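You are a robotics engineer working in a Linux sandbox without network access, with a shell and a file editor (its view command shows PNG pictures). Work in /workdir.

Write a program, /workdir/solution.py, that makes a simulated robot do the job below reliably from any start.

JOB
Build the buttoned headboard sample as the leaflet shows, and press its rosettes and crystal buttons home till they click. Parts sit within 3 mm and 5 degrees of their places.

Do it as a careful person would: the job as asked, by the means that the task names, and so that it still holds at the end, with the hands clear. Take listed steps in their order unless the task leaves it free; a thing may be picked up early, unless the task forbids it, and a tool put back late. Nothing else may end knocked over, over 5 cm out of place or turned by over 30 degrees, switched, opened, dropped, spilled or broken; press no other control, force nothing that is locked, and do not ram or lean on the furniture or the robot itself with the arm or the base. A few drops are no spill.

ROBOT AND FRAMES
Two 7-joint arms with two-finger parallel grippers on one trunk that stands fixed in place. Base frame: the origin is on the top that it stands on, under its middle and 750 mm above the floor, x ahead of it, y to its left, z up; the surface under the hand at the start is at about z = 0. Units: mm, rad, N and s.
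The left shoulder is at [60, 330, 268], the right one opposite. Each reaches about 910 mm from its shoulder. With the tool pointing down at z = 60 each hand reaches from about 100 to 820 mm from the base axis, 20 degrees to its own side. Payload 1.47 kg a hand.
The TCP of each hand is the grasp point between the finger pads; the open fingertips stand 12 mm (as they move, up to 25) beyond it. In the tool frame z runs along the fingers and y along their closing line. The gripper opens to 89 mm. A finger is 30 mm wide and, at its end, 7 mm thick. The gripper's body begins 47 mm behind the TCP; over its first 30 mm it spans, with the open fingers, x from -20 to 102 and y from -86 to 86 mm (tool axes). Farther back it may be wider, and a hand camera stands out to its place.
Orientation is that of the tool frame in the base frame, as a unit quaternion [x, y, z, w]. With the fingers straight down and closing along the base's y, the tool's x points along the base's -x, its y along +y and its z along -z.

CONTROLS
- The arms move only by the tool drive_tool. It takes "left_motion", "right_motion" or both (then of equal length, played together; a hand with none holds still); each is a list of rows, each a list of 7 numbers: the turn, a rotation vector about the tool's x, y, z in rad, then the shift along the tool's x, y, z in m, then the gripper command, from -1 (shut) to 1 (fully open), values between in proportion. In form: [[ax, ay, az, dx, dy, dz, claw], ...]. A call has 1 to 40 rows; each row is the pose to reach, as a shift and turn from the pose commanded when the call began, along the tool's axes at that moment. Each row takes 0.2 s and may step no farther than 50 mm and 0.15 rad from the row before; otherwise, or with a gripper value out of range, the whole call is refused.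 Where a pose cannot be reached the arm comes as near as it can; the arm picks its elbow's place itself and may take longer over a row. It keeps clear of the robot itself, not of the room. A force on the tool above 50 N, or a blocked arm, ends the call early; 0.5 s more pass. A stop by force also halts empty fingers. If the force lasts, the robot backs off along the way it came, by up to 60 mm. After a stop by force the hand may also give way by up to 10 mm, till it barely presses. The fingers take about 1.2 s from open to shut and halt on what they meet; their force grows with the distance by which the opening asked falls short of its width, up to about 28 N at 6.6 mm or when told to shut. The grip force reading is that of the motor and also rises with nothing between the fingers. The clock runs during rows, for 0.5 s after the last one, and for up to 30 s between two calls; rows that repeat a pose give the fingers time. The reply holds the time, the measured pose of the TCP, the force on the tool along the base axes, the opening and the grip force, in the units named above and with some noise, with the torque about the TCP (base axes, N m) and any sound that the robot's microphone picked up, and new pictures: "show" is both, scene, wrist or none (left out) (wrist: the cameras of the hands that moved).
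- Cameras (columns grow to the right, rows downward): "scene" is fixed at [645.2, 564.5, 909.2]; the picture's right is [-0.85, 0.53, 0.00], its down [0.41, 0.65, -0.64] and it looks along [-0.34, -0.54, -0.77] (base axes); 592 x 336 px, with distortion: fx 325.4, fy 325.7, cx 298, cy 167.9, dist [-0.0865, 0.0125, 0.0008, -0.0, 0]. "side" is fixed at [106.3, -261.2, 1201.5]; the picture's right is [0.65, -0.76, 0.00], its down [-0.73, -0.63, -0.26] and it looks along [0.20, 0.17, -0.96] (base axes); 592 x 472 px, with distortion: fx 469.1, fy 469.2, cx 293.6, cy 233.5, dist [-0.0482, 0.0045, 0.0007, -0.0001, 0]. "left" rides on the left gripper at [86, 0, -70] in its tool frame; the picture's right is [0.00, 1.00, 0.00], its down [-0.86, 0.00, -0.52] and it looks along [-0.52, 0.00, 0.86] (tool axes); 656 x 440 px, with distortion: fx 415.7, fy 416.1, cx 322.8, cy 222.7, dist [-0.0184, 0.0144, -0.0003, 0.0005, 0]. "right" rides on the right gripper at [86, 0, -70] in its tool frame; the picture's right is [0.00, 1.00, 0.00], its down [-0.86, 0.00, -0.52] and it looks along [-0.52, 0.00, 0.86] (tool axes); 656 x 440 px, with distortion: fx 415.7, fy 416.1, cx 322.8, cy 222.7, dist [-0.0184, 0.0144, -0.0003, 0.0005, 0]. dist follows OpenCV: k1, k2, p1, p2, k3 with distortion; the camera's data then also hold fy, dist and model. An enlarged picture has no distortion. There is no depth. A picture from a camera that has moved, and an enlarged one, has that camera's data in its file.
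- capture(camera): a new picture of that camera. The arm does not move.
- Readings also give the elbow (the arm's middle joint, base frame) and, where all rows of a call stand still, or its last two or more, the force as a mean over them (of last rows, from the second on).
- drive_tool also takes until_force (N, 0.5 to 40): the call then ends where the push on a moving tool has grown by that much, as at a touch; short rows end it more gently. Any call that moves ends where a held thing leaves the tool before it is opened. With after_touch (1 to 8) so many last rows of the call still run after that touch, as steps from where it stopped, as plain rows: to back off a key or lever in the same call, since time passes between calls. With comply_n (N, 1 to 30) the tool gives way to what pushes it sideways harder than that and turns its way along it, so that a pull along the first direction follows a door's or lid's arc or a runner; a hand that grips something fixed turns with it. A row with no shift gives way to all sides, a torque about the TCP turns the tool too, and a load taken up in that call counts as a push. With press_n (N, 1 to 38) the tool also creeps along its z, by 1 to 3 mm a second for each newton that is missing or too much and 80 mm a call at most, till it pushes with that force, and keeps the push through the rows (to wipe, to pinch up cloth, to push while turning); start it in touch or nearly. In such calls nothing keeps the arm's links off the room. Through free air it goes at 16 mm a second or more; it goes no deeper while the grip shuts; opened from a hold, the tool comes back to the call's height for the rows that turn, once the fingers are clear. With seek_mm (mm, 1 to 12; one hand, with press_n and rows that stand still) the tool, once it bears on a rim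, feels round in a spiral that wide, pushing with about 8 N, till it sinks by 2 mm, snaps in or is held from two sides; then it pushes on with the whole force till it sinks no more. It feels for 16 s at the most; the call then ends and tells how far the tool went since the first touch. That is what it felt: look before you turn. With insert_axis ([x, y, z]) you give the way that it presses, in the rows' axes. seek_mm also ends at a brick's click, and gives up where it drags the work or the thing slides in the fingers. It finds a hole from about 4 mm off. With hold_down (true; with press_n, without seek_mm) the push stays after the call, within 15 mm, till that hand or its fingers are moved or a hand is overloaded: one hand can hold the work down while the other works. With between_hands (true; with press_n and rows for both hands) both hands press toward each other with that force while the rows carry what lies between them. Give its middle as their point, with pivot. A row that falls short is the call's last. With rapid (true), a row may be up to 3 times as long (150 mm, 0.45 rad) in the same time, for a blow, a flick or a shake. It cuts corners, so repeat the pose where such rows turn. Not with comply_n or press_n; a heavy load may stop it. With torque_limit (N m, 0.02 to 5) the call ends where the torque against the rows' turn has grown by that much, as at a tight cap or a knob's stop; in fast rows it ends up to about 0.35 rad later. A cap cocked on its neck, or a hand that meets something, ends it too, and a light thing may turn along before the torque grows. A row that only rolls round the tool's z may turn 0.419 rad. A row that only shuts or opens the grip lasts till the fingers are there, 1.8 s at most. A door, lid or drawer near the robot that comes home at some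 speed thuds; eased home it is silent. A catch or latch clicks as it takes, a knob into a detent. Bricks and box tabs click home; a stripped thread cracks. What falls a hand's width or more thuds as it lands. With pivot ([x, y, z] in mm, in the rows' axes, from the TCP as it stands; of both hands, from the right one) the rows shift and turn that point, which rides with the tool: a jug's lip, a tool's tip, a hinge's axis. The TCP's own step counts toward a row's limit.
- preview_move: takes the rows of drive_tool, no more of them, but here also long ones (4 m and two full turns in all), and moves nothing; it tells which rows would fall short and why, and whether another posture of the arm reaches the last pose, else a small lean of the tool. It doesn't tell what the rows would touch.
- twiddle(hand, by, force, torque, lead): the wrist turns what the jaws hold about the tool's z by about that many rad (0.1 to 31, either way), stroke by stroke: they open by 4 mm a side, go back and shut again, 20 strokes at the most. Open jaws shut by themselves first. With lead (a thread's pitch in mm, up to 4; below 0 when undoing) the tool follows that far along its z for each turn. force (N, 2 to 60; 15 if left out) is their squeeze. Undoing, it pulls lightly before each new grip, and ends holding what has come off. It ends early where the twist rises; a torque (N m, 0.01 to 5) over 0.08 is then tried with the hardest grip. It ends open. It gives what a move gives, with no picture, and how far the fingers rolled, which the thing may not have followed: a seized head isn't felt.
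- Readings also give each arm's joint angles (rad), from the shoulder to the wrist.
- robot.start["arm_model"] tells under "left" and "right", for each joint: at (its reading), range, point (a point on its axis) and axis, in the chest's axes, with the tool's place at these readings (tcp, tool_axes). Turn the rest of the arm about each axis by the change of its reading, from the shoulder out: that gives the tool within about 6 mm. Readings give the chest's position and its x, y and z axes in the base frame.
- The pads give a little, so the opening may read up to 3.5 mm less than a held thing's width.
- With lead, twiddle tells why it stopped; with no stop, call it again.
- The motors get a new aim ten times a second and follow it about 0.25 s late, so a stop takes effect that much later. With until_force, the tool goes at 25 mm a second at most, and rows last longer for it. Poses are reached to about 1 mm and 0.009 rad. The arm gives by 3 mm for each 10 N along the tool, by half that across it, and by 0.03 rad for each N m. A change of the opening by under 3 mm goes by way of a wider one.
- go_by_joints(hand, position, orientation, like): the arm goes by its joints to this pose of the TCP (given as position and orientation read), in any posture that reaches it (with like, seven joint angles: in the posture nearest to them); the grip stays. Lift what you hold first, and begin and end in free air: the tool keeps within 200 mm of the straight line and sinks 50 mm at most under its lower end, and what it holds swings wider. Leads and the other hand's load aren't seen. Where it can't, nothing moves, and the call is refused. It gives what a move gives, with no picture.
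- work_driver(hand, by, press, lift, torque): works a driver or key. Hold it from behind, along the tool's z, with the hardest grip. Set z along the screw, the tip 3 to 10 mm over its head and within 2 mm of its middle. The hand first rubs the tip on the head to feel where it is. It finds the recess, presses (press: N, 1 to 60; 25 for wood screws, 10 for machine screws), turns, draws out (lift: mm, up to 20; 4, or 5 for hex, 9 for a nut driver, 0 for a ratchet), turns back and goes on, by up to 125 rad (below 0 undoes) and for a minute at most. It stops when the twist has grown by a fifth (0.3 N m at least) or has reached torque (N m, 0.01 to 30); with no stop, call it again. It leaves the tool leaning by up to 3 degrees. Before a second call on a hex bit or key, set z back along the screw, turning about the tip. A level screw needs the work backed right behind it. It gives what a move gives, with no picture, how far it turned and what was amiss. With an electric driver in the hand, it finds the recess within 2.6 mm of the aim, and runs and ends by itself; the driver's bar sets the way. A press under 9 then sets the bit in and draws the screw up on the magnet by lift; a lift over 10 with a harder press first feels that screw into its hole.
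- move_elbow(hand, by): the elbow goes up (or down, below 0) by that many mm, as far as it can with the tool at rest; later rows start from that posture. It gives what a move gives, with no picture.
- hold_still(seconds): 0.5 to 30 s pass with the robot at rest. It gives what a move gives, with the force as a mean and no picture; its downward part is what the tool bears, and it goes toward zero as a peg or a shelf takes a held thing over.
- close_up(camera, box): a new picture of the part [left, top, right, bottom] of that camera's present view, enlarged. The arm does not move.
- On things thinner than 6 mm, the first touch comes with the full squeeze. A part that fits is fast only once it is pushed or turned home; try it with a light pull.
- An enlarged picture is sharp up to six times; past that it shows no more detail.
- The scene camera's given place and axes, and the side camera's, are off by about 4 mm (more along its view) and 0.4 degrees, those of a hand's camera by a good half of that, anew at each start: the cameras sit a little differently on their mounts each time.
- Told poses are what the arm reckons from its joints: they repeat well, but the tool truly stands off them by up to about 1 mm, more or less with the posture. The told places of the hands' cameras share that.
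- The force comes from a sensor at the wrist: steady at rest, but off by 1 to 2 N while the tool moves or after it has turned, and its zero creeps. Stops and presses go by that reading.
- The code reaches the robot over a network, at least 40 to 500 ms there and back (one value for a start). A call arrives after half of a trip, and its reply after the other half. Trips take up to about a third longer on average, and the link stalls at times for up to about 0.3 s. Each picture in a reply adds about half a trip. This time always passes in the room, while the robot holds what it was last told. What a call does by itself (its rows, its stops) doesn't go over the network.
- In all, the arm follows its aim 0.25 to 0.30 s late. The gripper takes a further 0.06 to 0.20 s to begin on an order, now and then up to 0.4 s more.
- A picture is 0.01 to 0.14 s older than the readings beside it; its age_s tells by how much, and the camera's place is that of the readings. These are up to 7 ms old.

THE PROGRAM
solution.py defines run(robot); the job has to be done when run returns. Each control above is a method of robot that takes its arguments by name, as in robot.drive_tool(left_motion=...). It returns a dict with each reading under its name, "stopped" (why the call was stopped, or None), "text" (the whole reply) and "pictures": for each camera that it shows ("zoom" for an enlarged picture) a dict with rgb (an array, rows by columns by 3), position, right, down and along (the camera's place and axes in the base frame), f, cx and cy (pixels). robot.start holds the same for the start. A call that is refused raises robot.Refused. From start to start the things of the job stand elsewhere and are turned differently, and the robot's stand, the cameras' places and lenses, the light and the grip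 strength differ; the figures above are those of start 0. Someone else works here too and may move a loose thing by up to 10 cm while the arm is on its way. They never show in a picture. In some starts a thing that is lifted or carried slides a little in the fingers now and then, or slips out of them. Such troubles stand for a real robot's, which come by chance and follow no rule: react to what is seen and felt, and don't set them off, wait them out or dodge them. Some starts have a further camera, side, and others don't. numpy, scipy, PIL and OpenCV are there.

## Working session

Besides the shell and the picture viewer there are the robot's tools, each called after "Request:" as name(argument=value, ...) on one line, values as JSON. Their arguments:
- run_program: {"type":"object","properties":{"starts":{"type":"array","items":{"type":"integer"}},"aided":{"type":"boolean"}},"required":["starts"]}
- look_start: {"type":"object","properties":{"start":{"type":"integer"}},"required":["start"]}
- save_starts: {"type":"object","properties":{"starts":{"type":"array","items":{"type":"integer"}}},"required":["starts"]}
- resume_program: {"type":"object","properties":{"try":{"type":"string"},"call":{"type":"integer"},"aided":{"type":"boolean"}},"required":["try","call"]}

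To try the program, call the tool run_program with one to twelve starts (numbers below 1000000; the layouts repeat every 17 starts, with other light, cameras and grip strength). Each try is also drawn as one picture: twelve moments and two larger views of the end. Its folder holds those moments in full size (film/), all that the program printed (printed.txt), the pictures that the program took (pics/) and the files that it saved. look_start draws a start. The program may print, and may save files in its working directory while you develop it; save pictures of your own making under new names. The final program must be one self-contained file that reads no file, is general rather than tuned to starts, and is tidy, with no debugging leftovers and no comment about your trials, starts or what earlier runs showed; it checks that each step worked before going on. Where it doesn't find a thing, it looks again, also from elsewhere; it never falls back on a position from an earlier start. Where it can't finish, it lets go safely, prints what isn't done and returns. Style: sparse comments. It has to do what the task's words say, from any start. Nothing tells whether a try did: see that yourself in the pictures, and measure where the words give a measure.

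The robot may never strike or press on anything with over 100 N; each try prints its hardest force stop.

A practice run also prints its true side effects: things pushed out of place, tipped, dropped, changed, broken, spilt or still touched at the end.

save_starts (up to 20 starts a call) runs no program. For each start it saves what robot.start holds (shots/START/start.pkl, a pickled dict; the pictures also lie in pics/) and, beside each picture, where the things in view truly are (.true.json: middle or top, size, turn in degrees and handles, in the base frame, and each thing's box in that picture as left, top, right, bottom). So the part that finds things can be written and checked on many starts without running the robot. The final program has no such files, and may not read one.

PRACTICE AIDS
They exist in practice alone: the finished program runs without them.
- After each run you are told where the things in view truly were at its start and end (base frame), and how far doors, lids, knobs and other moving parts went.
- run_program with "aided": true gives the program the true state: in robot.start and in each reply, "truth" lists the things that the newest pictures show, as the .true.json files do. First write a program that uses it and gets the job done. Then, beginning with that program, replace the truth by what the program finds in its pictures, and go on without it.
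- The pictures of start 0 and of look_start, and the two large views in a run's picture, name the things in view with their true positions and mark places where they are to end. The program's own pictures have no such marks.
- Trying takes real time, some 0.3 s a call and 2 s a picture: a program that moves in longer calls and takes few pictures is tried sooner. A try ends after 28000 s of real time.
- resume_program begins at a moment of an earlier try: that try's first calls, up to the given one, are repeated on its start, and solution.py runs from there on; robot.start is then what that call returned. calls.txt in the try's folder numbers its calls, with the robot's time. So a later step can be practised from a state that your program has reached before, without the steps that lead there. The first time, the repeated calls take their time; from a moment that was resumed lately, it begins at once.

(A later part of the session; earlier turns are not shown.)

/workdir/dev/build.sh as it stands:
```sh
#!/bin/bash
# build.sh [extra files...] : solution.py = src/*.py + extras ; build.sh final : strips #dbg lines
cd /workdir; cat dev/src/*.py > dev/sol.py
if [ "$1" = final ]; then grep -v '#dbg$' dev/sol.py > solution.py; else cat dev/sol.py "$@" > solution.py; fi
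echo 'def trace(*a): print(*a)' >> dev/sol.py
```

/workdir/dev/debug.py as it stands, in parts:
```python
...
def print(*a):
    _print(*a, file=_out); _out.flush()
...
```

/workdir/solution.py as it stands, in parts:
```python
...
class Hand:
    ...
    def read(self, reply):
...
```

```bash
cd /workdir; sed -n 1,350p dev/src/j_*.py
```

```text
# ---------------------------------------------------------------- the job

SPIRAL = [np.sqrt(k) * np.array([np.cos(2.4 * k - 2.4), np.sin(2.4 * k - 2.4)]) for k in range(1, 13)]


class Stuck(Exception):
    """The job can't go on."""


class Job:
    def __init__(self, robot):
        self.robot, self.sounds = robot, []
        self.hands = [Hand(robot, name, self.sounds) for name in ('left', 'right')]
        self.board = self.holder = self.leaflet = self.lost = None
        self.loose, self.seated, self.barred = [], {}, []

    # ------------------------------------------------------------ what is where

    @property
    def room(self):
        """What stands round the work, with the walls behind the leaflet and beside the table."""
        back = self.leaflet.T[0, 3] + 190 if self.leaflet else 680
        side = min(-700, self.board.T[1, 3] - 850) if self.board else -700
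        walls = [Part('wall', flat(back, 0)), Part('wall', flat(0, side, 0, -PI / 2))]
        return ROBOT + walls + [part for part in (self.leaflet, self.holder) if part]

    @property
    def work(self):
        """The board with all that is on it."""
        if not self.board:
            return []
        dowels = [Part('dowel', self.board.T @ flat(x, y)) for x, y in DOWELS]
        return [self.board] + dowels + [Part(part.kind, self.board.T @ part.T) for part in self.seated.values()]

    @property
    def missing(self):
        kinds = [seat.kind for seat in SEATS if seat not in self.seated]
        for part in self.loose + [hand.load for hand in self.hands if hand.load]:
            kinds.remove(part.kind)
        return kinds

    def spare(self, kind):
        return [part for part in self.loose if part.kind == kind]

    def free_seats(self, kind):
        return [seat for seat in SEATS if seat.kind == kind and seat not in self.seated]

    def things(self, without=None):
        return [part for part in self.room + self.work + self.loose if part is not without and part.kind != 'wall']

    def obstacles(self, without=None):
        return Obstacles([part for part in self.room + self.work + self.loose if part is not without])

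    def surroundings(self, hand):
        """All that this arm must keep clear of, apart from the robot itself."""
        held = [other.held for other in self.hands if other.load and other is not hand]
        return Obstacles(self.room[len(ROBOT):] + self.work + self.loose + held)

    def travel(self, hand, T, posture):
        """Brings the hand to T, with the other one out of the way."""
        for other in self.hands:
            if other is not hand:
                self.park(other)
        if not hand.travel(self.surroundings(hand), T, posture):
            raise Setback('no free way')

    def park(self, hand):
        if not hand.parked:
            self.rise(hand)
            T = hand.station(95 if hand.side > 0 else 40, 425, 130, 330)
            hand.parked = hand.travel(self.surroundings(hand), T, hand.arm.best_posture(T)[0])

    def rise(self, hand):
        if hand.T[2, 3] < TRAVEL_HEIGHT - 10 or COLUMNS.hand_gap(hand.T, 44) < 10:
            hand.move(*way_out(hand.T)[1:], until_force=15)

    # ------------------------------------------------------------ looking round

    def survey(self, low, high, skip=()):
        """Pictures that together show the table between the corners, from two sides where they can."""
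        spots = lattice(zip((*low, 25), (*high, 25)), 20)
        reach = np.min([np.linalg.norm(spots[:, :2] - hand.arm.shoulder[:2], axis=1) for hand in self.hands], 0)
        spots = spots[(reach < 790) & (reach > 75) & (np.linalg.norm(spots[:, :2], axis=1) > 60)]
        obstacles, stops, shows = self.obstacles(), [], []
        for hand in self.hands:
            for _, T, posture in hand.lookouts:
                if obstacles.hand_gap(T, 0) > 15 and not any(np.allclose(T, view.tool, atol=5) for view in skip):
                    stops.append((hand, T, posture))
                    shows.append(in_sight(T @ MOUNT, spots))
        shows, chosen = np.array(shows, float), []
        for turn in range(60):
            count = shows[chosen].sum(0)
            gain = shows @ np.select([count == 0, count == 1, count == 2], [1.0, 0.3, 0.05], 0)
            if gain.max() > min(18, len(spots) / 12):
                chosen.append(gain.argmax())
            elif chosen and turn < 40:
                chosen.pop(0)
        views = []
        for hand, T, posture in (stops[i] for i in sorted(chosen)):
            try:
                if not hand.load:
                    hand.open_to(2)
                self.travel(hand, T, posture)
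                views.append(hand.look())
            except Setback:
                continue
        trace('survey', len(views))  #dbg
        return views

    def looks_round(self, hands, place, height):
        """Pictures of a place from this high, each from a side that is as new as can be."""
        obstacles, options, yaws = self.obstacles(), [], []
        for hand, yaw, back, more in product(hands, np.arange(12) * PI / 6, (30, 80, 130), (0, 70)):
            T = pose((*place[:2] - back * np.array([np.cos(yaw), np.sin(yaw)]), height + more), downward(yaw))
            posture, strain = hand.arm.best_posture(T)
            if strain < 1.5 and obstacles.hand_gap(T, 89) > 25 and unblocked(T @ MOUNT, place[None])[0]:
                options.append((back / 300 + more / 150 + strain / 3, hand, yaw, T, posture))
        while options:
            options.sort(key=lambda o: min([abs(wrap(o[2] - yaw)) for yaw in yaws], default=0) - o[0] - 0.3 * o[1].parked)
            _, hand, yaw, T, posture = options.pop()
            try:
                self.travel(hand, T, posture)
            except Setback:
                continue
            yaws.append(yaw)
            if not hand.load:
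                hand.open_to(FULL_OPENING)
            yield hand.look()

    def calibrate(self, hand):
        """Finds how the hand's camera truly sits, from three looks at the board's holes."""
        marks = np.array([(x, y, BOARD_TOP) for x, y in SOCKETS + DOWELS])
        views, seen = [], []
        for view in islice(self.looks_round([hand], self.board.middle, 190), 8):
            board = Part('board', fit([view], [self.board], (9, 9, 0, 0, 0, 0.04))[0] @ self.board.T)
            D, share, _ = fit([view], [board], (3, 3, 5, 0.01, 0.01, 0.01))
            views.append(view)
            if share > 0.55:
                uv = view.pix(apply(D @ board.T, marks))
                shown = sample(view.clear, uv)[:, 0] > 0.99
                seen.append((view, marks[shown], uv[shown]))
                if len(seen) == 3:
                    break
        if len(seen) < 2:
            raise Setback("the board can't be made out from near")

        def errors(x):
            hand.offset[:] = twist(x[:6])
            T = self.board.T @ flat(x[6], x[7], 0, x[8])
            return np.concatenate([(view.pix(apply(T, P)) - uv).ravel() for view, P, uv in seen] + [x[:3] / 10, x[3:6] / 0.02])

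        x = least_squares(errors, np.zeros(9), x_scale=[1, 1, 1, 0.003, 0.003, 0.003, 1, 1, 0.01]).x
        hand.offset[:] = twist(x[:6])
        trace('calibrated', hand.name, x[:3], x[3:6] * 1000, np.sqrt((errors(x) ** 2).mean()))  #dbg
        self.board.T = self.board.T @ flat(x[6], x[7], 0, x[8])
        return views

    def table(self):
        if not self.board:
            return (-40, -720), (800, 900)
        return (-40, self.board.T[1, 3] - 640), (self.leaflet.T[0, 3] + 150, self.board.T[1, 3] + 640)

    def take_stock(self, views, low, high):
        """Adds the missing parts that the pictures show."""
        for family in (('pink pad', 'teal pad'), ('stile', 'rail'), ('rosette',), ('button',)):
            wanted = [kind for kind in self.missing if kind in family]
            for part in find(views, wanted, self.things(), low, high) if wanted else ():
                if part.score > 0.3 and part.kind in self.missing:
                    in_holder = self.holder and Obstacles([self.holder]).gap(apply(part.T, [(0, 0, 12)])) < 0
                    self.loose.append(Part(part.kind, raised(part.T, 6 if in_holder else 0)))
                (0.27 < part.score < 0.45) and trace('  found', part.kind, part.middle, round(part.score, 2), part.score > 0.3)  #dbg

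    def first_look(self):
        views = []
        for least in (0.35, 0.25, 0.12):
            views += self.survey((200, -300), (620, 480), views)
            boards = find(views, ['board'], ROBOT, (0, -700), (800, 900))
            if boards and boards[0].score > least:
                break
        else:
            raise Setback("the board isn't to be seen")
        self.board = boards[0]
        self.leaflet = find_leaflet(views, self.board)
        for hand in self.hands[::-1]:
            views += self.calibrate(hand)
        views += self.survey(*self.table())
        self.holder = next((part for part in find(views, ['holder'], self.things(), *self.table()) if part.score > 0.3), None)
        trace('board', self.board.T[:3, 3], yaw_of(self.board.T), 'leaflet', self.leaflet.T[:3, 3], 'holder', self.holder and self.holder.middle)  #dbg
        self.take_stock(views, *self.table())
        tried = []
        for kind in self.missing:
            self.follow_up(kind, views, *self.table(), tried)

    def study(self, guess):
        """Finds from several near looks how a part lies, whichever way that is; None if there is no such part."""
        small = guess.kind in ROUND
        views = list(islice(self.looks_round(self.hands, guess.middle, guess.middle[2] + (130 if small else 190)), 4))
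        if len(views) < 2:
            return None
        if small:
            nearer = suspects(views, guess.kind, self.things(), guess.middle[:2] - 60, guess.middle[:2] + 60)
            guess = next((other for other in nearer if apart(other.T, guess.T) < 28), guess)
        part, around = (any_round_pose if small else any_long_pose)(views, guess, self.things()), self.obstacles()
        borne = part.lowest < 4 or around.gap(apply(part.T, part.shape.cloud)) < 8
        trace('study', guess.kind, guess.middle, '%.2f ->' % guess.score, part.middle, 'lean %.2f low %.1f score %.2f' % (part.lean, part.lowest, part.score), borne, len(views))  #dbg
        if part.score < 0.38 or part.lowest < -5 or not borne or around.gap(part.middle[None]) < 1:
            return None
        part.studied = True
        return part.moved(part.middle, least_turn(part.T[:3, 2], (0, 0, 1))) if part.lean < 0.07 else part

    def follow_up(self, kind, views, low, high, tried, hunches=()):
        """Takes a near look at the likeliest places that the pictures show; gives the part, if one lies there."""
        def new(guess):
            return all(other.kind != kind or apart(guess.T, other.T) > 20 for other in tried)

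        likely = [guess for guess in suspects(views, kind, self.things(), low, high) if guess.score > 0.3 and new(guess)]
        trace('suspects', kind, [(guess.middle, round(float(guess.score), 2)) for guess in likely[:4]])  #dbg
        for guess in filter(new, [*likely[:3], *hunches]):
            tried.append(guess)
            part = self.study(guess)
            if part:
                self.loose.append(part)
                return part

    def search(self, kind, lost=None):
        """Looks for a part round the place where it was lost and then all over the table."""
        areas, views, tried = [self.table()] * (1 if self.spare(kind) else 2), [], []
        if lost:
            reach, (low, high) = 190 + SHAPES[kind].size[0] / 2, self.table()
            areas.insert(0, (np.maximum(low, lost.middle[:2] - reach), np.minimum(high, lost.middle[:2] + reach)))
        for low, high in areas:
            known = len(self.loose)
            views += self.survey(low, high, views)
            self.check_board(views)
            part = self.follow_up(kind, views, low, high, tried, [lowered(lost, self.obstacles())] if lost else [])
            if part:
                return self.adopt(part)
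            self.take_stock(views, low, high)
            if any(part.kind == kind for part in self.loose[known:]):
                return
        if not self.spare(kind):
            raise Stuck(f'no further {kind} is to be found')

    def adopt(self, part):
        """A part that has fallen into a seat only needs pressing."""
        local = Part(part.kind, inv(self.board.T) @ part.T)
        for seat in self.free_seats(part.kind):
            askew = part.kind not in ROUND and abs(np.sin(yaw_of(local.T) - yaw_of(seat.T))) > 0.04
            if apart(local.T, seat.T) < 3 and local.T[2, 3] < seat.T[2, 3] + 12 and local.lean < 0.2 and not askew:
                home = Part(seat.kind, seat.T)
                if self.press(None, home):
                    self.loose.remove(part)
                    self.seated[seat] = home

    # ------------------------------------------------------------ taking a part

    def choose(self, kind):
        """The next part to take and its seat: fallen ones first, and by way of the table if they can't go there directly."""
        spare = self.spare(kind)
        fallen = [part for part in spare if part.studied]
        for parts in filter(None, (fallen, [part for part in spare if part not in fallen])):
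            plan, seat = self.pair_up(parts, self.free_seats(kind))
            aside = self.aside(parts) if not plan or plan.cost > 7 else None
            if aside and (not plan or aside.cost + 5 < plan.cost):
                return aside, None
            if plan:
                return plan, seat
        if self.barred:
            self.barred.clear()
            return self.choose(kind)
        near = Obstacles(spare)
        blockers = [other for other in self.loose if other.kind != kind and near.gap(apply(other.T, other.shape.cloud)) < 25]
        return self.aside(blockers), None

    def aside(self, parts):
        """A plan to lay one of the parts on a free spot."""
        for part in parts:
            obstacles = self.obstacles(part)
            plans = [best_plan([hand], part, obstacles, obstacles, self.rests(hand, part.kind, obstacles), self.barred)
                     for hand in self.hands]
            if any(plans):
                return min(filter(None, plans), key=lambda plan: plan.cost)

    def pair_up(self, parts, seats):
        """Shares the seats out among the parts by reach, and plans for the pair that is easiest now."""
        efforts = np.array([[min(hand.effort(part.middle) + hand.effort(place) for hand in self.hands)
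                             + np.linalg.norm(part.middle - place) / 1000
                             for place in (apply(self.board.T, seat.middle) for seat in seats)] for part in parts])
        shared = sorted(zip(*linear_sum_assignment(efforts)), key=lambda pair: efforts[pair])
        plans = []
        for i, j in shared + [(i, efforts[i].argmin()) for i, j in shared if j != efforts[i].argmin()]:
            around = Obstacles(self.room + [other for other in self.loose if other is not parts[i]])
            plan = best_plan(self.hands, parts[i], self.obstacles(parts[i]), around, seat_goals(self.board, seats[j]), self.barred)
            if plan:
                plans.append((plan.cost + 3 * ((i, j) not in shared), plan, seats[j]))
                if plan.cost < 1.5:
                    break
        return min(plans, key=lambda option: option[0], default=(0, None, None))[1:]

    def rests(self, hand, kind, obstacles):
        """Goals on those spots of the table that are clear of other things and handy for this arm, or better for both."""
        y, (length, width, _) = self.board.T[1, 3], SHAPES[kind].size
        grid = lattice(((200, self.leaflet.T[0, 3]), (y - 480, y + 480), (15, 15)), 25)
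        room = obstacles.distances(grid, slice(None)).min(0)
        efforts = np.array([sum(other.effort(p) * (1 if other is hand else 0.05) for other in self.hands) for p in grid])
        spots = []
        for i in np.argsort(efforts - np.minimum(room, 70 + length / 3) / 25):
            if len(spots) < 8 and room[i] > width / 2 + 33 and all(np.linalg.norm(grid[i, :2] - spot) > 70 for spot in spots):
                spots.append(grid[i, :2])
        return rest_goals(self.hands, obstacles, kind, spots)

    def lose(self, part, why):
        """Forgets where the part is; gives the setback that has it looked for."""
        self.loose.remove(part)
        return Setback(why, part)

    def locate(self, view, part, lengthwise=True):
        """Fits a loose part to a near picture; one that has been studied may be hard to see from here."""
        if part.kind == 'button':
            axes, shifts = axes_near(part.T[:3, 2], 0.55, 0.08), lattice(((-8, 8), (-8, 8), (0, 0)), 0.5)
            seen = follow_button(view, part, axes, shifts, self.things(part))
            fits = seen.score > 0.13 and seen.T[:3, 2] @ part.T[:3, 2] > np.cos(0.2)
        else:
            span = (7 * lengthwise, 7, 0, 0, 0, 0 if part.kind in ROUND else 0.05)
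            D, share, _ = fit([view], [part], span, self.things(part), pose(part.middle, rz(yaw_of(part.T))))
            seen = Part(part.kind, D @ part.T, share)
            fits = seen.score > 0.4
        trace('locate', part.kind, seen.middle, 'moved', seen.middle - part.middle, 'score %.2f alike %.2f' % (seen.score, resemblance(view, view.clear, seen, 0.2)), fits)  #dbg
        alike = resemblance(view, view.clear, seen, 0.2) > 0.3
        if fits and alike:
            part.T = seen.T
        elif not (part.studied and (fits or alike)):
            raise self.lose(part, f"the {part.kind} isn't as it was")

    def over_end(self, hand, part, T):
        """The pose T, moved along a bar till the camera looks straight down on its end; None where there is no room."""
        along = part.T[:3, 0] * np.sign(part.T[:3, 0] @ T[:3, 0])
        end, obstacles = part.middle + along * part.shape.size[0] / 2, self.obstacles()
        for shift in range(0, 150, 10):
            U = pose(shift * along) @ T
            if obstacles.hand_gap(U, round(hand.opening)) < 5:
                return None
            _, down, ahead = apply(inv(U @ MOUNT), end)
            if down > -0.45 * ahead:
                return U if hand.reaches(U) else None

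    def pick(self, plan):
        hand, part = plan.hand, plan.part

        def way():
```

```bash
cd /workdir; sed -n 351,700p dev/src/j_*.py
```

```text
            return way_out(part.T @ inv(plan.grip))

        def approach(*poses, step=5.0):
            if hand.move(*poses, step=step, until_force=5):
                raise self.lose(part, f'the hand met something on its way to the {part.kind}')

        trace('pick', hand.name, part.kind, part.middle, 'cost %.1f' % plan.cost, 'tilt %.2f' % np.arccos(min(1, -way()[0][2, 2])), 'lean %.2f' % part.lean, plan.width, plan.opening, plan.posture)  #dbg
        self.barred.append((hand, way()[0]))
        self.travel(hand, way()[3], plan.posture)
        hand.open_to(plan.opening)
        self.locate(hand.look(), part)
        if not hand.reaches(*way()[2::-1]):
            raise Setback(f"the arm can't get down to the {part.kind}")
        over_end = self.over_end(hand, part, way()[2]) if part.kind in BARS else None
        if over_end is not None:
            approach(over_end)
            self.locate(hand.look(), part)
        approach(*way()[2:0:-1])
        self.locate(hand.look(), part, part.kind not in BARS)
        hand.settle(way()[1], 1.0)
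        approach(way()[0], step=2.5)
        if np.linalg.norm((hand.T - way()[0])[:3, 3]) > 4:
            raise Setback(f"the arm can't get down to the {part.kind}")
        grip = inv(hand.T) @ part.T
        trace('at grasp', (inv(way()[0]) @ hand.T)[:3, 3])  #dbg
        hand.open_to(0)
        if abs(hand.opening - plan.width + 1) > 3:
            hand.open_to(plan.opening)
            raise self.lose(part, f'the fingers missed the {part.kind}')
        self.loose.remove(part)
        self.sounds.clear()
        hand.load, hand.width = Part(part.kind, centred(part.kind, grip)), plan.width
        if hand.move(way()[1], step=5, until_force=12):
            hand.lay_down()
            raise Setback(f'the {part.kind} caught on something', part)
        self.barred.pop()
        if hand.move(*way()[2:], until_force=12):
            raise Setback(f'the {part.kind} met something on its way')

    def turn_over(self, giver):
        """Passes a bar or pad that lay on its edge or its face to the other hand, which takes it by its top."""
        taker = self.hands[giver is self.hands[0]]
        for offer, posture, plan in meetings(giver, taker, self.obstacles())[:30:5]:
            trace('meeting', giver.name, offer[:3, 3], offer[:3, 2], posture, plan.posture, 'cost %.1f' % plan.cost)  #dbg
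            self.park(taker)
            taker.open_to(plan.opening)
            if not (giver.travel(self.surroundings(giver), offer, posture)
                    and taker.travel(self.surroundings(taker), giver.held.T @ inv(plan.grip) @ STAND_OFF, plan.posture)):
                continue
            part = giver.held
            D, share, _ = fit([taker.look()], [part], (4, 5, 3, 0.05, 0.05, 0.08), frame=pose(part.middle, part.T[:3, :3]))
            trace('offered', apply(D, part.middle) - part.middle, turn_between(part.T, D @ part.T) * 1000, 'share %.2f' % share)  #dbg
            part.T = D @ part.T if share > 0.4 else part.T
            T = part.T @ inv(plan.grip)
            if taker.reaches(T @ STAND_OFF, T) and not taker.move(T @ STAND_OFF, T, step=5, until_force=5):
                taker.open_to(0)
                trace('taken', taker.opening, taker.force, giver.force)  #dbg
                if abs(taker.opening - plan.width + 1) < 3:
                    taker.load, taker.width, giver.load = Part(part.kind, centred(part.kind, inv(taker.T) @ part.T)), plan.width, None
                    giver.open_to(giver.width + 26)
                    giver.move(giver.T @ STAND_OFF, until_force=8)
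                    return
            taker.open_to(plan.opening)
            taker.move(T @ STAND_OFF)

    def sweep(self, part):
        """Pushes a part that lies hemmed in to where the fingers have room for it; tells whether there was a way."""
        found = best_sweep(self.hands, part, self.obstacles(part))
        if not found:
            return False
        hand, opening, start, way, posture = found
        trace('sweep', hand.name, part.middle, start[:3, 3], way)  #dbg
        hand.open_to(opening)
        self.travel(hand, way_out(start)[3], posture)
        hand.move(way_out(start)[2], until_force=5)
        hand.settle(way_out(start)[2], 1.0)
        if not hand.move(start, step=2.5, until_force=3):
            hand.move(pose(way) @ start, step=5, until_force=5)
        trace('swept', hand.T[:3, 3], hand.stopped)  #dbg
        self.loose.remove(part)
        self.lost = part.moved(part.middle + (hand.T - start)[:3, 3] * (1, 1, 0))
        return True

    # ------------------------------------------------------------ seating a part

    def track(self, view, hiding=(), strictness=1.0):
        """The board's pose as this picture has it, or None."""
        work, frame = self.work, pose(view.tool[:3, 3] * (1, 1, 0))
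        D, share, count = fit([view], work, (4, 4, 2, 0.008, 0.008, 0.015), work + self.loose + list(hiding), frame)
        T = D @ self.board.T
        trace('track', T[:3, 3] - self.board.T[:3, 3], turn_between(self.board.T, T) * 1000, 'share %.2f n %d' % (share, count))  #dbg
        if share > strictness * (0.62 if self.free_seats('pink pad') else 0.48):
            self.board.T = flat(*T[:2, 3], 0, yaw_of(T))
            return T

    def check_board(self, views):
        """Finds the work anew if the pictures show that it has been moved."""
        spots = apply(self.board.T, lattice(((-200, 200), (-230, 230), (20, 20)), 30))
        views = sorted((view for view in views if in_sight(view.T, spots).mean() > 0.3), key=lambda view: -in_sight(view.T, spots).sum())

        def fitted(T, views, count, span):
            parts = [Part(part.kind, T @ inv(self.board.T) @ part.T) for part in self.work if count or part.kind != 'dowel']
            D, share, _ = fit(views, parts if count else parts[:9], span, parts)
            return Part('board', D @ T, share)

        if not views:
            return False
        best = fitted(self.board.T, views[:2], True, (6, 6, 0, 0, 0, 0.03))
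        if best.score < 0.5:
            starts = product(range(-90, 91, 45), range(-90, 91, 45), (-0.25, 0, 0.25))
            rough = [fitted(self.board.T @ flat(x, y, 0, turn), views[:1], False, (24, 24, 0, 0, 0, 0.13)) for x, y, turn in starts]
            rough.sort(key=lambda board: -board.score)
            best = max((fitted(board.T, views[:2], True, (6, 6, 0, 0, 0, 0.03)) for board in rough[:4]), key=lambda board: board.score)
        trace('board again', best.T[:3, 3] - self.board.T[:3, 3], 'share %.2f' % best.score)  #dbg
        if best.score > 0.5:
            self.board.T = best.T
        return best.score > 0.5

    def find_board(self, hand):
        """Looks at the work from high above."""
        self.rise(hand)
        views, obstacles = [], self.obstacles()
        stops = [stop for stop in hand.lookouts if obstacles.hand_gap(stop[1], 0) > 15]
        spots = apply(self.board.T, lattice(((-200, 200), (-230, 230), (20, 20)), 30))
        for _, T, _ in sorted(stops, key=lambda stop: -in_sight(stop[1] @ MOUNT, spots).sum())[:30]:
            posture, strain = hand.arm.best_posture(T, like=hand.joints)
            if len(views) < 2 and strain < 3 and hand.travel(self.surroundings(hand), T, posture):
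                views.append(hand.look())
        self.check_board(views)

    def carry(self, hand, goals, around, height):
        """Brings the load this high over the easiest of the goals, anew if it has swung; gives that goal and a picture."""
        for _ in range(3):
            grip = hand.load.T
            _, goal, posture = put_choice(hand.arm, hand.joints, around, grip, hand.width, goals(grip, hand.width))
            if goal is None:
                break
            self.travel(hand, way_out(goal @ inv(grip))[3], posture)
            if hand.move(raised(goal @ inv(grip), height), until_force=8, step=5):
                raise Setback(f'the {hand.load.kind} met something on its way')
            view = hand.look()
            seen = in_fingers(view, hand.load)
            trace('in hand', hand.load.kind, seen is not None and (Part(hand.load.kind, seen).middle - hand.load.middle, Rotation.from_matrix(seen[:3, :3] @ grip[:3, :3].T).as_rotvec() * 1000))  #dbg
            hand.load.T = grip if seen is None else seen
            if np.linalg.norm(turn_between(grip, hand.load.T)) < 0.1:
                return goal, view
            self.rise(hand)
        raise Setback(f"the {hand.load.kind} can't be put there as it is held")

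    def set_down(self, hand):
        """Lays the load on a free spot of the table, or failing that on what is under the hand."""
        kind, obstacles = hand.load.kind, self.obstacles()
        over_table = [stop[1:] for stop in hand.lookouts if abs(stop[1][1, 3] - self.board.T[1, 3]) < 400]
        for _ in range(2):
            try:
                self.carry(hand, self.rests(hand, kind, obstacles), obstacles, 30)
                break
            except Setback:
                if not hand.load:
                    raise
                self.rise(hand)
                hand.travel(self.surroundings(hand), *min(over_table, key=lambda stop: np.abs(stop[1] - hand.joints).sum()))
        self.lost = hand.held
        trace('set down', kind, self.lost.middle, 'lean %.2f slant %.2f' % (self.lost.lean, slant(hand.T)))  #dbg
        hand.lay_down()

    def aim(self, hand, seat):
        """Brings the load over its seat; gives the board's pose as seen from there, and the goal in the board's axes."""
        for strictness in (1.0, 0.85, 0.7):
            goal, view = self.carry(hand, seat_goals(self.board, seat), Obstacles(self.room + self.loose), ENTRY[seat.kind] + 40)
            local = inv(self.board.T) @ goal
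            board = self.track(view, [Part(seat.kind, view.tool @ hand.load.T)], strictness)
            if board is not None:
                return board, local
            self.find_board(hand)
        raise Setback("the board can't be made out from near")

    def put(self, hand, seat):
        kind = seat.kind
        for _ in range(2):
            board, local = self.aim(hand, seat)
            if self.insert(hand, kind, board @ local @ inv(hand.load.T), board[:3, :2] @ np.sign(seat.T[:2, 3])):
                break
            self.rise(hand)
        else:
            raise Setback(f"the {kind} won't go in")
        hand.release()
        part = Part(kind, local)
        seen = None if kind in ROUND else self.inspect(hand, part)
        if not seen and not self.press(hand, part):
            raise Setback(f"the {kind} isn't home", Part(kind, self.board.T @ local))
        self.seated[seat] = seen or part

    def insert(self, hand, kind, T, outward):
        """Lowers the load toward the tool pose T; where it lands on a flat, it tries the places round about."""
        release = release_height(kind, T, hand.width)
        T = pose(0.6 * outward * (kind in BARS)) @ T
        aim, level, pokes = T, np.inf, []
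        hand.move(raised(T, ENTRY[kind] + 6), step=10, until_force=8)
        for _ in range(14):
            hand.settle(raised(aim, min(level, ENTRY[kind] + 1) + 4))
            hand.lower(T[2, 3] + release)
            height = hand.T[2, 3] - T[2, 3]
            trace('insert', kind, 'off', hand.T[:2, 3] - T[:2, 3], 'height %.1f release %.1f' % (height, release), height > release + 2)  #dbg
            if kind in BARS and height < 7.5:
                return hand.bed(T[2, 3] + release, outward)
            if height < release + 2 and ('pad' not in kind or BOARD_TOP + height < FRAME_TOP - 1):
                return True
            if height < level - 5:
                inside = height < ENTRY[kind] - 5
                spacing = (0.6, 0.6) if inside or 'pad' in kind else (2.2, 1.0) if kind in BARS else (1.4, 1.4)
                middle = pose((*hand.T[:2, 3], T[2, 3]), T[:3, :3]) if np.isfinite(level) else T
                level, pokes = height, [flat(*T[:2, :2] @ (spacing * poke)) @ middle for poke in SPIRAL]
            if not pokes:
                break
            aim = pokes.pop(0)
            hand.move(raised(hand.T, max(level, height) + 5 - height), step=3)
        return False

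    def inspect(self, hand, part):
        """Looks how a bar or pad sits; gives it in the board's axes if it is home, else None."""
        view = hand.look()
        board = self.track(view, [Part(part.kind, self.board.T @ part.T)])
        board = self.board.T if board is None else board
        D, share, _ = fit([view], [Part(part.kind, board @ part.T)], (3, 3, 4, 0.04, 0.04, 0.02), self.work)
        seen = inv(board) @ D @ board @ part.T
        trace('inspect', part.kind, seen[:3, 3] - part.T[:3, 3], turn_between(part.T, seen) * 1000, 'share %.2f' % share, self.sounds)  #dbg
        if share > 0.65 and apart(seen, part.T) < 2.8 and seen[2, 3] < part.T[2, 3] + 1.5 and np.linalg.norm(turn_between(part.T, seen)) < 0.03:
            return Part(part.kind, flat(*seen[:2, 3], part.T[2, 3], yaw_of(seen)))

    def pressing_pose(self, part, yaw, tilt=0.0):
        """The tool's pose when the shut fingertips bear on the part's middle, with it home."""
        top = apply(self.board.T @ part.T, (0, 0, part.shape.size[2]))
        return pose(top, downward(yaw, tilt)) @ pose((-12 * np.sign(tilt), 0, -fingertip(0) - 3.5 * abs(tilt)))

    def come_to_press(self, part):
        """Brings the hand that reaches the part best over it; gives that hand and its yaw and tilt."""
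        for hand in self.hands:
            self.rise(hand)
        around, options = Obstacles(self.room + [other for other in self.loose if apart(other.T, self.board.T @ part.T) > 5]), []
        for hand, yaw, tilt in product(self.hands, np.arange(12) * PI / 6, (0, -0.2, 0.2)):
            way = way_out(self.pressing_pose(part, yaw, tilt))
            posture, strain = hand.arm.best_posture(way[3], way[0])
            if strain < 6:
                cost = strain + 8 * abs(tilt) + hand.effort(way[0][:3, 3]) + cramped(min(around.hand_gap(T, 0) for T in way))
                options.append((cost, hand, yaw, tilt, way, posture))
        for cost, hand, yaw, tilt, way, posture in sorted(options, key=lambda option: option[0])[:4]:
            if np.isfinite(cost):
                hand.open_to(44)
                self.travel(hand, way[3], posture)
                if hand.reaches(*way[2::-1]):
                    hand.move(way[2])
                    self.track(hand.look(), [Part(part.kind, self.board.T @ part.T)])
                    return hand, yaw, tilt
        raise Setback(f'no hand gets at the {part.kind} to press it', Part(part.kind, self.board.T @ part.T))

    def press(self, hand, part):
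        """Presses the part with shut fingertips, of this hand if it has room; tells whether it is home."""
        T = self.pressing_pose(part, yaw_of(hand.T) + PI) if hand else None
        if not hand or Obstacles(self.room + self.loose).hand_gap(T, 0) < 5 or not hand.reaches(raised(T, 18), raised(T, -3)):
            hand, yaw, tilt = self.come_to_press(part)
            T = self.pressing_pose(part, yaw, tilt)
        hand.open_to(0)
        hand.move(raised(T, 22), until_force=8, step=10)
        for force in (10, 18):
            hand.settle(raised(T, 16), 1.0)
            hand.move(raised(T, -8), step=1, until_force=force)
            height = hand.T[2, 3] - T[2, 3]
            trace('press', 'height %.1f' % height, bool(hand.stopped), self.sounds)  #dbg
            hand.move(raised(hand.T, 12), step=5)
            clicked, level = self.sounds[-1:] == ['snap'], -3 < height < (1 if part.kind in ROUND else 2)
            if clicked or level and (force > 10 or part.kind not in ROUND):
                self.sounds.clear()
                return True
        return False

    # ------------------------------------------------------------ the whole job

    def advance(self, kind):
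        """Takes the next step toward seating a part of this kind."""
        for hand in self.hands:
            self.rise(hand)
        holding = [hand for hand in self.hands if hand.load]
        if holding:
            self.set_down(holding[0])
        elif self.lost and self.lost.kind in self.missing:
            lost, self.lost = self.lost, None
            self.search(lost.kind, lost)
        elif not self.spare(kind):
            self.search(kind)
        else:
            plan, seat = self.choose(kind)
            stubborn = [part for part in self.spare(kind) if not plan or sum(apart(T, part.T) < 30 for _, T in self.barred) > 3]
            if any(map(self.sweep, stubborn)):
                return
            if not plan:
                raise Stuck(f'no hand gets at a {kind}')
            self.pick(plan)
            if seat:
                self.put(plan.hand, seat)
            elif plan.part.upper_side:
                self.turn_over(plan.hand)

    def fill(self, kind):
        """Seats one more part of this kind."""
        free = len(self.free_seats(kind))
        for _ in range(50):
            try:
                self.advance(kind)
            except (Setback, self.robot.Refused) as setback:
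                print(f'{kind}: {setback}')
                trace('SETBACK')  #dbg
                self.lost = getattr(setback, 'lost', None) or self.lost
            if len(self.free_seats(kind)) < free:
                return
        raise Stuck(f"a {kind} can't be seated")

    def withdraw(self):
        """Lets go of what is still held and takes the hands away."""
        for hand in self.hands:
            with suppress(Setback, self.robot.Refused):
                if hand.load:
                    self.set_down(hand)
        for hand in self.hands:
            with suppress(Setback, self.robot.Refused):
                self.park(hand)


def run(robot):
    job = Job(robot)
    try:
        job.first_look()
        for seat in SEATS:
            job.fill(seat.kind)
    except (Stuck, Setback, robot.Refused) as reason:
        print(f'Stopped: {reason}.')
    job.withdraw()
    left = Counter(seat.kind for seat in SEATS if seat not in job.seated)
    print('Not seated: ' + ', '.join(f'{count} x {kind}' for kind, count in left.items()) if left else 'The headboard is built.')
```

```bash
cd /workdir; bash dev/build.sh final; cat > /tmp/unused.py <<'E'
import ast,re,sys,collections
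src=open('/workdir/solution.py').read(); t=ast.parse(src)
names=collections.Counter()
for n in ast.walk(t):
    if isinstance(n,ast.Name) and isinstance(n.ctx,ast.Load): names[n.id]+=1
    if isinstance(n,ast.Attribute) and isinstance(n.ctx,ast.Load): names[n.attr]+=1
for n in ast.walk(t):
    if isinstance(n,(ast.Import,ast.ImportFrom)):
        for a in n.names:
            k=a.asname or a.name
            if not names[k]: print('unused import',k)
    if isinstance(n,(ast.FunctionDef,ast.ClassDef)) and not names[n.name] and not n.name.startswith('__'): print('unused def',n.name)
    if isinstance(n,ast.Attribute) and isinstance(n.ctx,ast.Store) and not names[n.attr]: print('unused attr',n.attr)
for n in t.body:
    if isinstance(n,ast.Assign):
        for x in ast.walk(n.targets[0]):
            if isinstance(x,ast.Name) and not names[x.id]: print('unused global',x.id)
for f in ast.walk(t):
    if isinstance(f,ast.FunctionDef):
        loads={x.id for x in ast.walk(f) if isinstance(x,ast.Name) and isinstance(x.ctx,ast.Load)}
        st={x.id for x in ast.walk(f) if isinstance(x,ast.Name) and isinstance(x.ctx,ast.Store)}|{a.arg for a in f.args.args}
        u=[s for s in st-loads if s not in('_','self')]
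        if u: print('unused local',f.name,u)
E
python3 /tmp/unused.py; for f in dev/src/*.py; do awk -v f=$f 'length>120 && !/#dbg$/ {print f":"NR": "$0}' $f; done | sed 's/dev.src.//'
```

```text
unused import maximum_filter1d
unused def run
unused local track ['count']
b_parts.py:5:     """A thing in its own axes (origin under its middle, x along it): convex solids, rims (x, y, z, radius) and creases."""
b_parts.py:50: PAD = Shape((np.vstack([slab(163, 56, 0), slab(161, 56, 15.2), slab(161, 53, 17.5), slab(156, 41, 22.5), slab(146, 32, 25)]),),
c_hand_shape.py:27:     return np.vstack([lattice(block, 24) for block in blocks] + [turned((45, -130), (58, -170), (58, -230), (58, -290))[::2]])
c_hand_shape.py:32:         solids = [(inv(part.T @ pose(middle)), half, radius) for part in parts for middle, half, radius in part.shape.bounds]
e_fit.py:146:     field = np.array([cv2.GaussianBlur(layer / (layer + 0.03), (0, 0), 1.1) for layer in field]) * sample(view.clear, at)
e_fit.py:183:         D, share, _ = fit(views, [part], (1.5, 1.5, 1.5, 0.08, 0.08, 0.05), others, pose(part.middle, part.T[:3, :3]), False)
f_find.py:5: TINTS = {'teal pad': ((-0.3, -0.05), (-0.75, -0.1)), 'pink pad': ((0.17, -0.08), (0.5, -0.12)), 'stile': WALNUT, 'rail': WALNUT,
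f_find.py:14:     """Per pixel, how much it looks like that kind: by its tint (from glared to deep), or for a crystal by its facets."""
f_find.py:65:         u, v = np.abs(x * np.cos(yaw) + y * np.sin(yaw)) - length / 2, np.abs(y * np.cos(yaw) - x * np.sin(yaw)) - width / 2
f_find.py:101:     return alike(face(part.kind), least) ** 2 * (1 - 0.5 * max(alike(end, 1) for end in ends) * (part.kind not in ROUND))
f_find.py:137:     rough = [guess for kind in set(wanted) for guess in guesses(views, masks, kind, low, high, (0,), 2 * len(wanted) + 6)]
f_find.py:155:     return [thing for thing in things if thing.shape.size[2] > 50 or TINTS.get(thing.kind, thing.kind) == TINTS.get(kind, kind)]
f_find.py:166:     fields = [np.float32((likeness(view, part.kind) / 255 - 0.45) * (unexplained(view, lookalikes(part.kind, others)) > 0))[::2, ::2]
f_find.py:179:     best = differential_evolution(loss, [(-1, 1)] * 6, popsize=7, maxiter=60, tol=0.002, x0=np.zeros(6), seed=0, polish=False)
f_find.py:226:         others = [fitted(Part(held.kind, pivot @ twist([0, 0, slide, 0, swing, 0]) @ inv(pivot) @ held.T)) for swing, slide in swings]
f_find.py:258:     return (u < 0.7) & (np.abs(v) < 0.46) & ((u > 0.2) | (v < 0.06)) & (np.linalg.norm(d, axis=1) < 580) & unblocked(camera, spots)
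g_arm.py:53:         return ((sideways / 130) ** 2 + 15 * (near_end ** 2).sum(1) + 0.15 * q[:, 2] ** 2 + 0.8 * (np.abs(q[:, 4]) > 1.5)
g_arm.py:58:         """The easiest posture at T and its strain; from it the tool can go straight to `then`, and the wrist lies as in `like`."""
h_plan.py:4: BITES = {'stile': (15, 8.5), 'rail': (15, 8.5), 'rosette': (14, 9), 'pink pad': (15,), 'teal pad': (15,), 'button': (5.5,)}
h_plan.py:5: # Where a fallen part can be held (height along its axis, width), and the leans that it can be laid down with (lean, cost).
h_plan.py:63:         shifts, rolls = [shift for shift in range(-75, 76, 15) if abs(shift) < part.shape.size[0] / 2 - 20], (0, -0.2, 0.2)
h_plan.py:79:             yield 4 * abs(tilt) + 15 * abs(roll) + 1.5 * slant(part.T @ tool) + off + (BITES[part.kind][0] - bite) / 6, tool, width
h_plan.py:85:     for spin, tilt, (height, width) in product(across + np.arange(24) * PI / 12, np.arange(-21, 21) * 0.15, HOLDS[part.kind]):
h_plan.py:118:     options = [(cramped(obstacles.hand_gap(way[0], width + more)) + cost, width + more) for more, cost in ((16, 0), (11, 0.3), (6, 1))]
h_plan.py:170:         girdle = np.vstack([slab(length, part.shape.size[1] + more, 5) for length, more in product((0, 40, 80, 120), (20, 48))])
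h_plan.py:176:             options.append((20 * blocked + 10 * hemmed.mean() + length / 100 + max(0, unit(way) @ part.T[:3, 2]), heading, way))
h_plan.py:183:             start = pose(ground + rz(heading) @ (behind, middle + aside, z + fingertip(opening)), downward(heading + turn))
h_plan.py:203:     grips = [inv(pose((shift, 0, height - 15 + fingertip(width)), downward(spin))) for shift, spin in product(shifts, (0, PI))]
h_plan.py:204:     for x, y, z, yaw, roll in product((300, 380), (-70, 0, 70), (240, 320), np.arange(12) * PI / 6, np.arange(-4, 5) * PI / 8):
h_plan.py:215:                 options.append((offer, posture, Plan(taker, part, grip, width, width + 26, own, strain + more - inward)))
h_plan.py:226:     poses = [board.T @ seat.T @ flat(0, 0, 0, spin) for spin in (np.arange(12) * PI / 6 if seat.kind in ROUND else (0, PI))]
h_plan.py:260:                 lying = Part(kind, flat(0, 0, 0, PI * (side > 0)) @ rolled(Part(kind, pose(R=downward(0)) @ grip).upper_side * PI / 2))
h_plan.py:265:                 offered += [(cost + 0.15 * drop + 1.5 * slant(T) ** 2, place @ T @ grip) for cost, place in places[lean]]
i_hand.py:12:     """One arm and its gripper; `load` is the part that it holds, in the tool's axes, and `width` how thick it is there."""
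i_hand.py:52:                 row = inv(self.T) @ pose(last[:3, 3] + share * shift, last[:3, :3] @ Rotation.from_rotvec(share * turn).as_matrix())
i_hand.py:53:                 rows.append([*Rotation.from_matrix(row[:3, :3]).as_rotvec().tolist(), *(row[:3, 3] / 1000).tolist(), self.claw])
i_hand.py:179:         return pose((*self.arm.shoulder[:2] + distance * np.array([np.cos(bearing), np.sin(bearing)]), height), downward(bearing + turn))
j_job.py:119:             options.sort(key=lambda o: min([abs(wrap(o[2] - yaw)) for yaw in yaws], default=0) - o[0] - 0.3 * o[1].parked)
j_job.py:150:             return np.concatenate([(view.pix(apply(T, P)) - uv).ravel() for view, P, uv in seen] + [x[:3] / 10, x[3:6] / 0.02])
j_job.py:187:         self.holder = next((part for part in find(views, ['holder'], self.things(), *self.table()) if part.score > 0.3), None)
j_job.py:216:         likely = [guess for guess in suspects(views, kind, self.things(), low, high) if guess.score > 0.3 and new(guess)]
j_job.py:258:         """The next part to take and its seat: fallen ones first, and by way of the table if they can't go there directly."""
j_job.py:272:         blockers = [other for other in self.loose if other.kind != kind and near.gap(apply(other.T, other.shape.cloud)) < 25]
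j_job.py:293:             plan = best_plan(self.hands, parts[i], self.obstacles(parts[i]), around, seat_goals(self.board, seats[j]), self.barred)
j_job.py:301:         """Goals on those spots of the table that are clear of other things and handy for this arm, or better for both."""
j_job.py:305:         efforts = np.array([sum(other.effort(p) * (1 if other is hand else 0.05) for other in self.hands) for p in grid])
j_job.py:308:             if len(spots) < 8 and room[i] > width / 2 + 33 and all(np.linalg.norm(grid[i, :2] - spot) > 70 for spot in spots):
j_job.py:398:                     and taker.travel(self.surroundings(taker), giver.held.T @ inv(plan.grip) @ STAND_OFF, plan.posture)):
j_job.py:401:             D, share, _ = fit([taker.look()], [part], (4, 5, 3, 0.05, 0.05, 0.08), frame=pose(part.middle, part.T[:3, :3]))
j_job.py:409:                     taker.load, taker.width, giver.load = Part(part.kind, centred(part.kind, inv(taker.T) @ part.T)), plan.width, None
j_job.py:449:         views = sorted((view for view in views if in_sight(view.T, spots).mean() > 0.3), key=lambda view: -in_sight(view.T, spots).sum())
j_job.py:452:             parts = [Part(part.kind, T @ inv(self.board.T) @ part.T) for part in self.work if count or part.kind != 'dowel']
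j_job.py:461:             rough = [fitted(self.board.T @ flat(x, y, 0, turn), views[:1], False, (24, 24, 0, 0, 0, 0.13)) for x, y, turn in starts]
j_job.py:463:             best = max((fitted(board.T, views[:2], True, (6, 6, 0, 0, 0, 0.03)) for board in rough[:4]), key=lambda board: board.score)
j_job.py:482:         """Brings the load this high over the easiest of the goals, anew if it has swung; gives that goal and a picture."""
j_job.py:512:                 hand.travel(self.surroundings(hand), *min(over_table, key=lambda stop: np.abs(stop[1] - hand.joints).sum()))
j_job.py:518:         """Brings the load over its seat; gives the board's pose as seen from there, and the goal in the board's axes."""
j_job.py:520:             goal, view = self.carry(hand, seat_goals(self.board, seat), Obstacles(self.room + self.loose), ENTRY[seat.kind] + 40)
j_job.py:578:         if share > 0.65 and apart(seen, part.T) < 2.8 and seen[2, 3] < part.T[2, 3] + 1.5 and np.linalg.norm(turn_between(part.T, seen)) < 0.03:
j_job.py:590:         around, options = Obstacles(self.room + [other for other in self.loose if apart(other.T, self.board.T @ part.T) > 5]), []
j_job.py:595:                 cost = strain + 8 * abs(tilt) + hand.effort(way[0][:3, 3]) + cramped(min(around.hand_gap(T, 0) for T in way))
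j_job.py:610:         if not hand or Obstacles(self.room + self.loose).hand_gap(T, 0) < 5 or not hand.reaches(raised(T, 18), raised(T, -3)):
j_job.py:643:             stubborn = [part for part in self.spare(kind) if not plan or sum(apart(T, part.T) < 30 for _, T in self.barred) > 3]
j_job.py:689:     print('Not seated: ' + ', '.join(f'{count} x {kind}' for kind, count in left.items()) if left else 'The headboard is built.')
```

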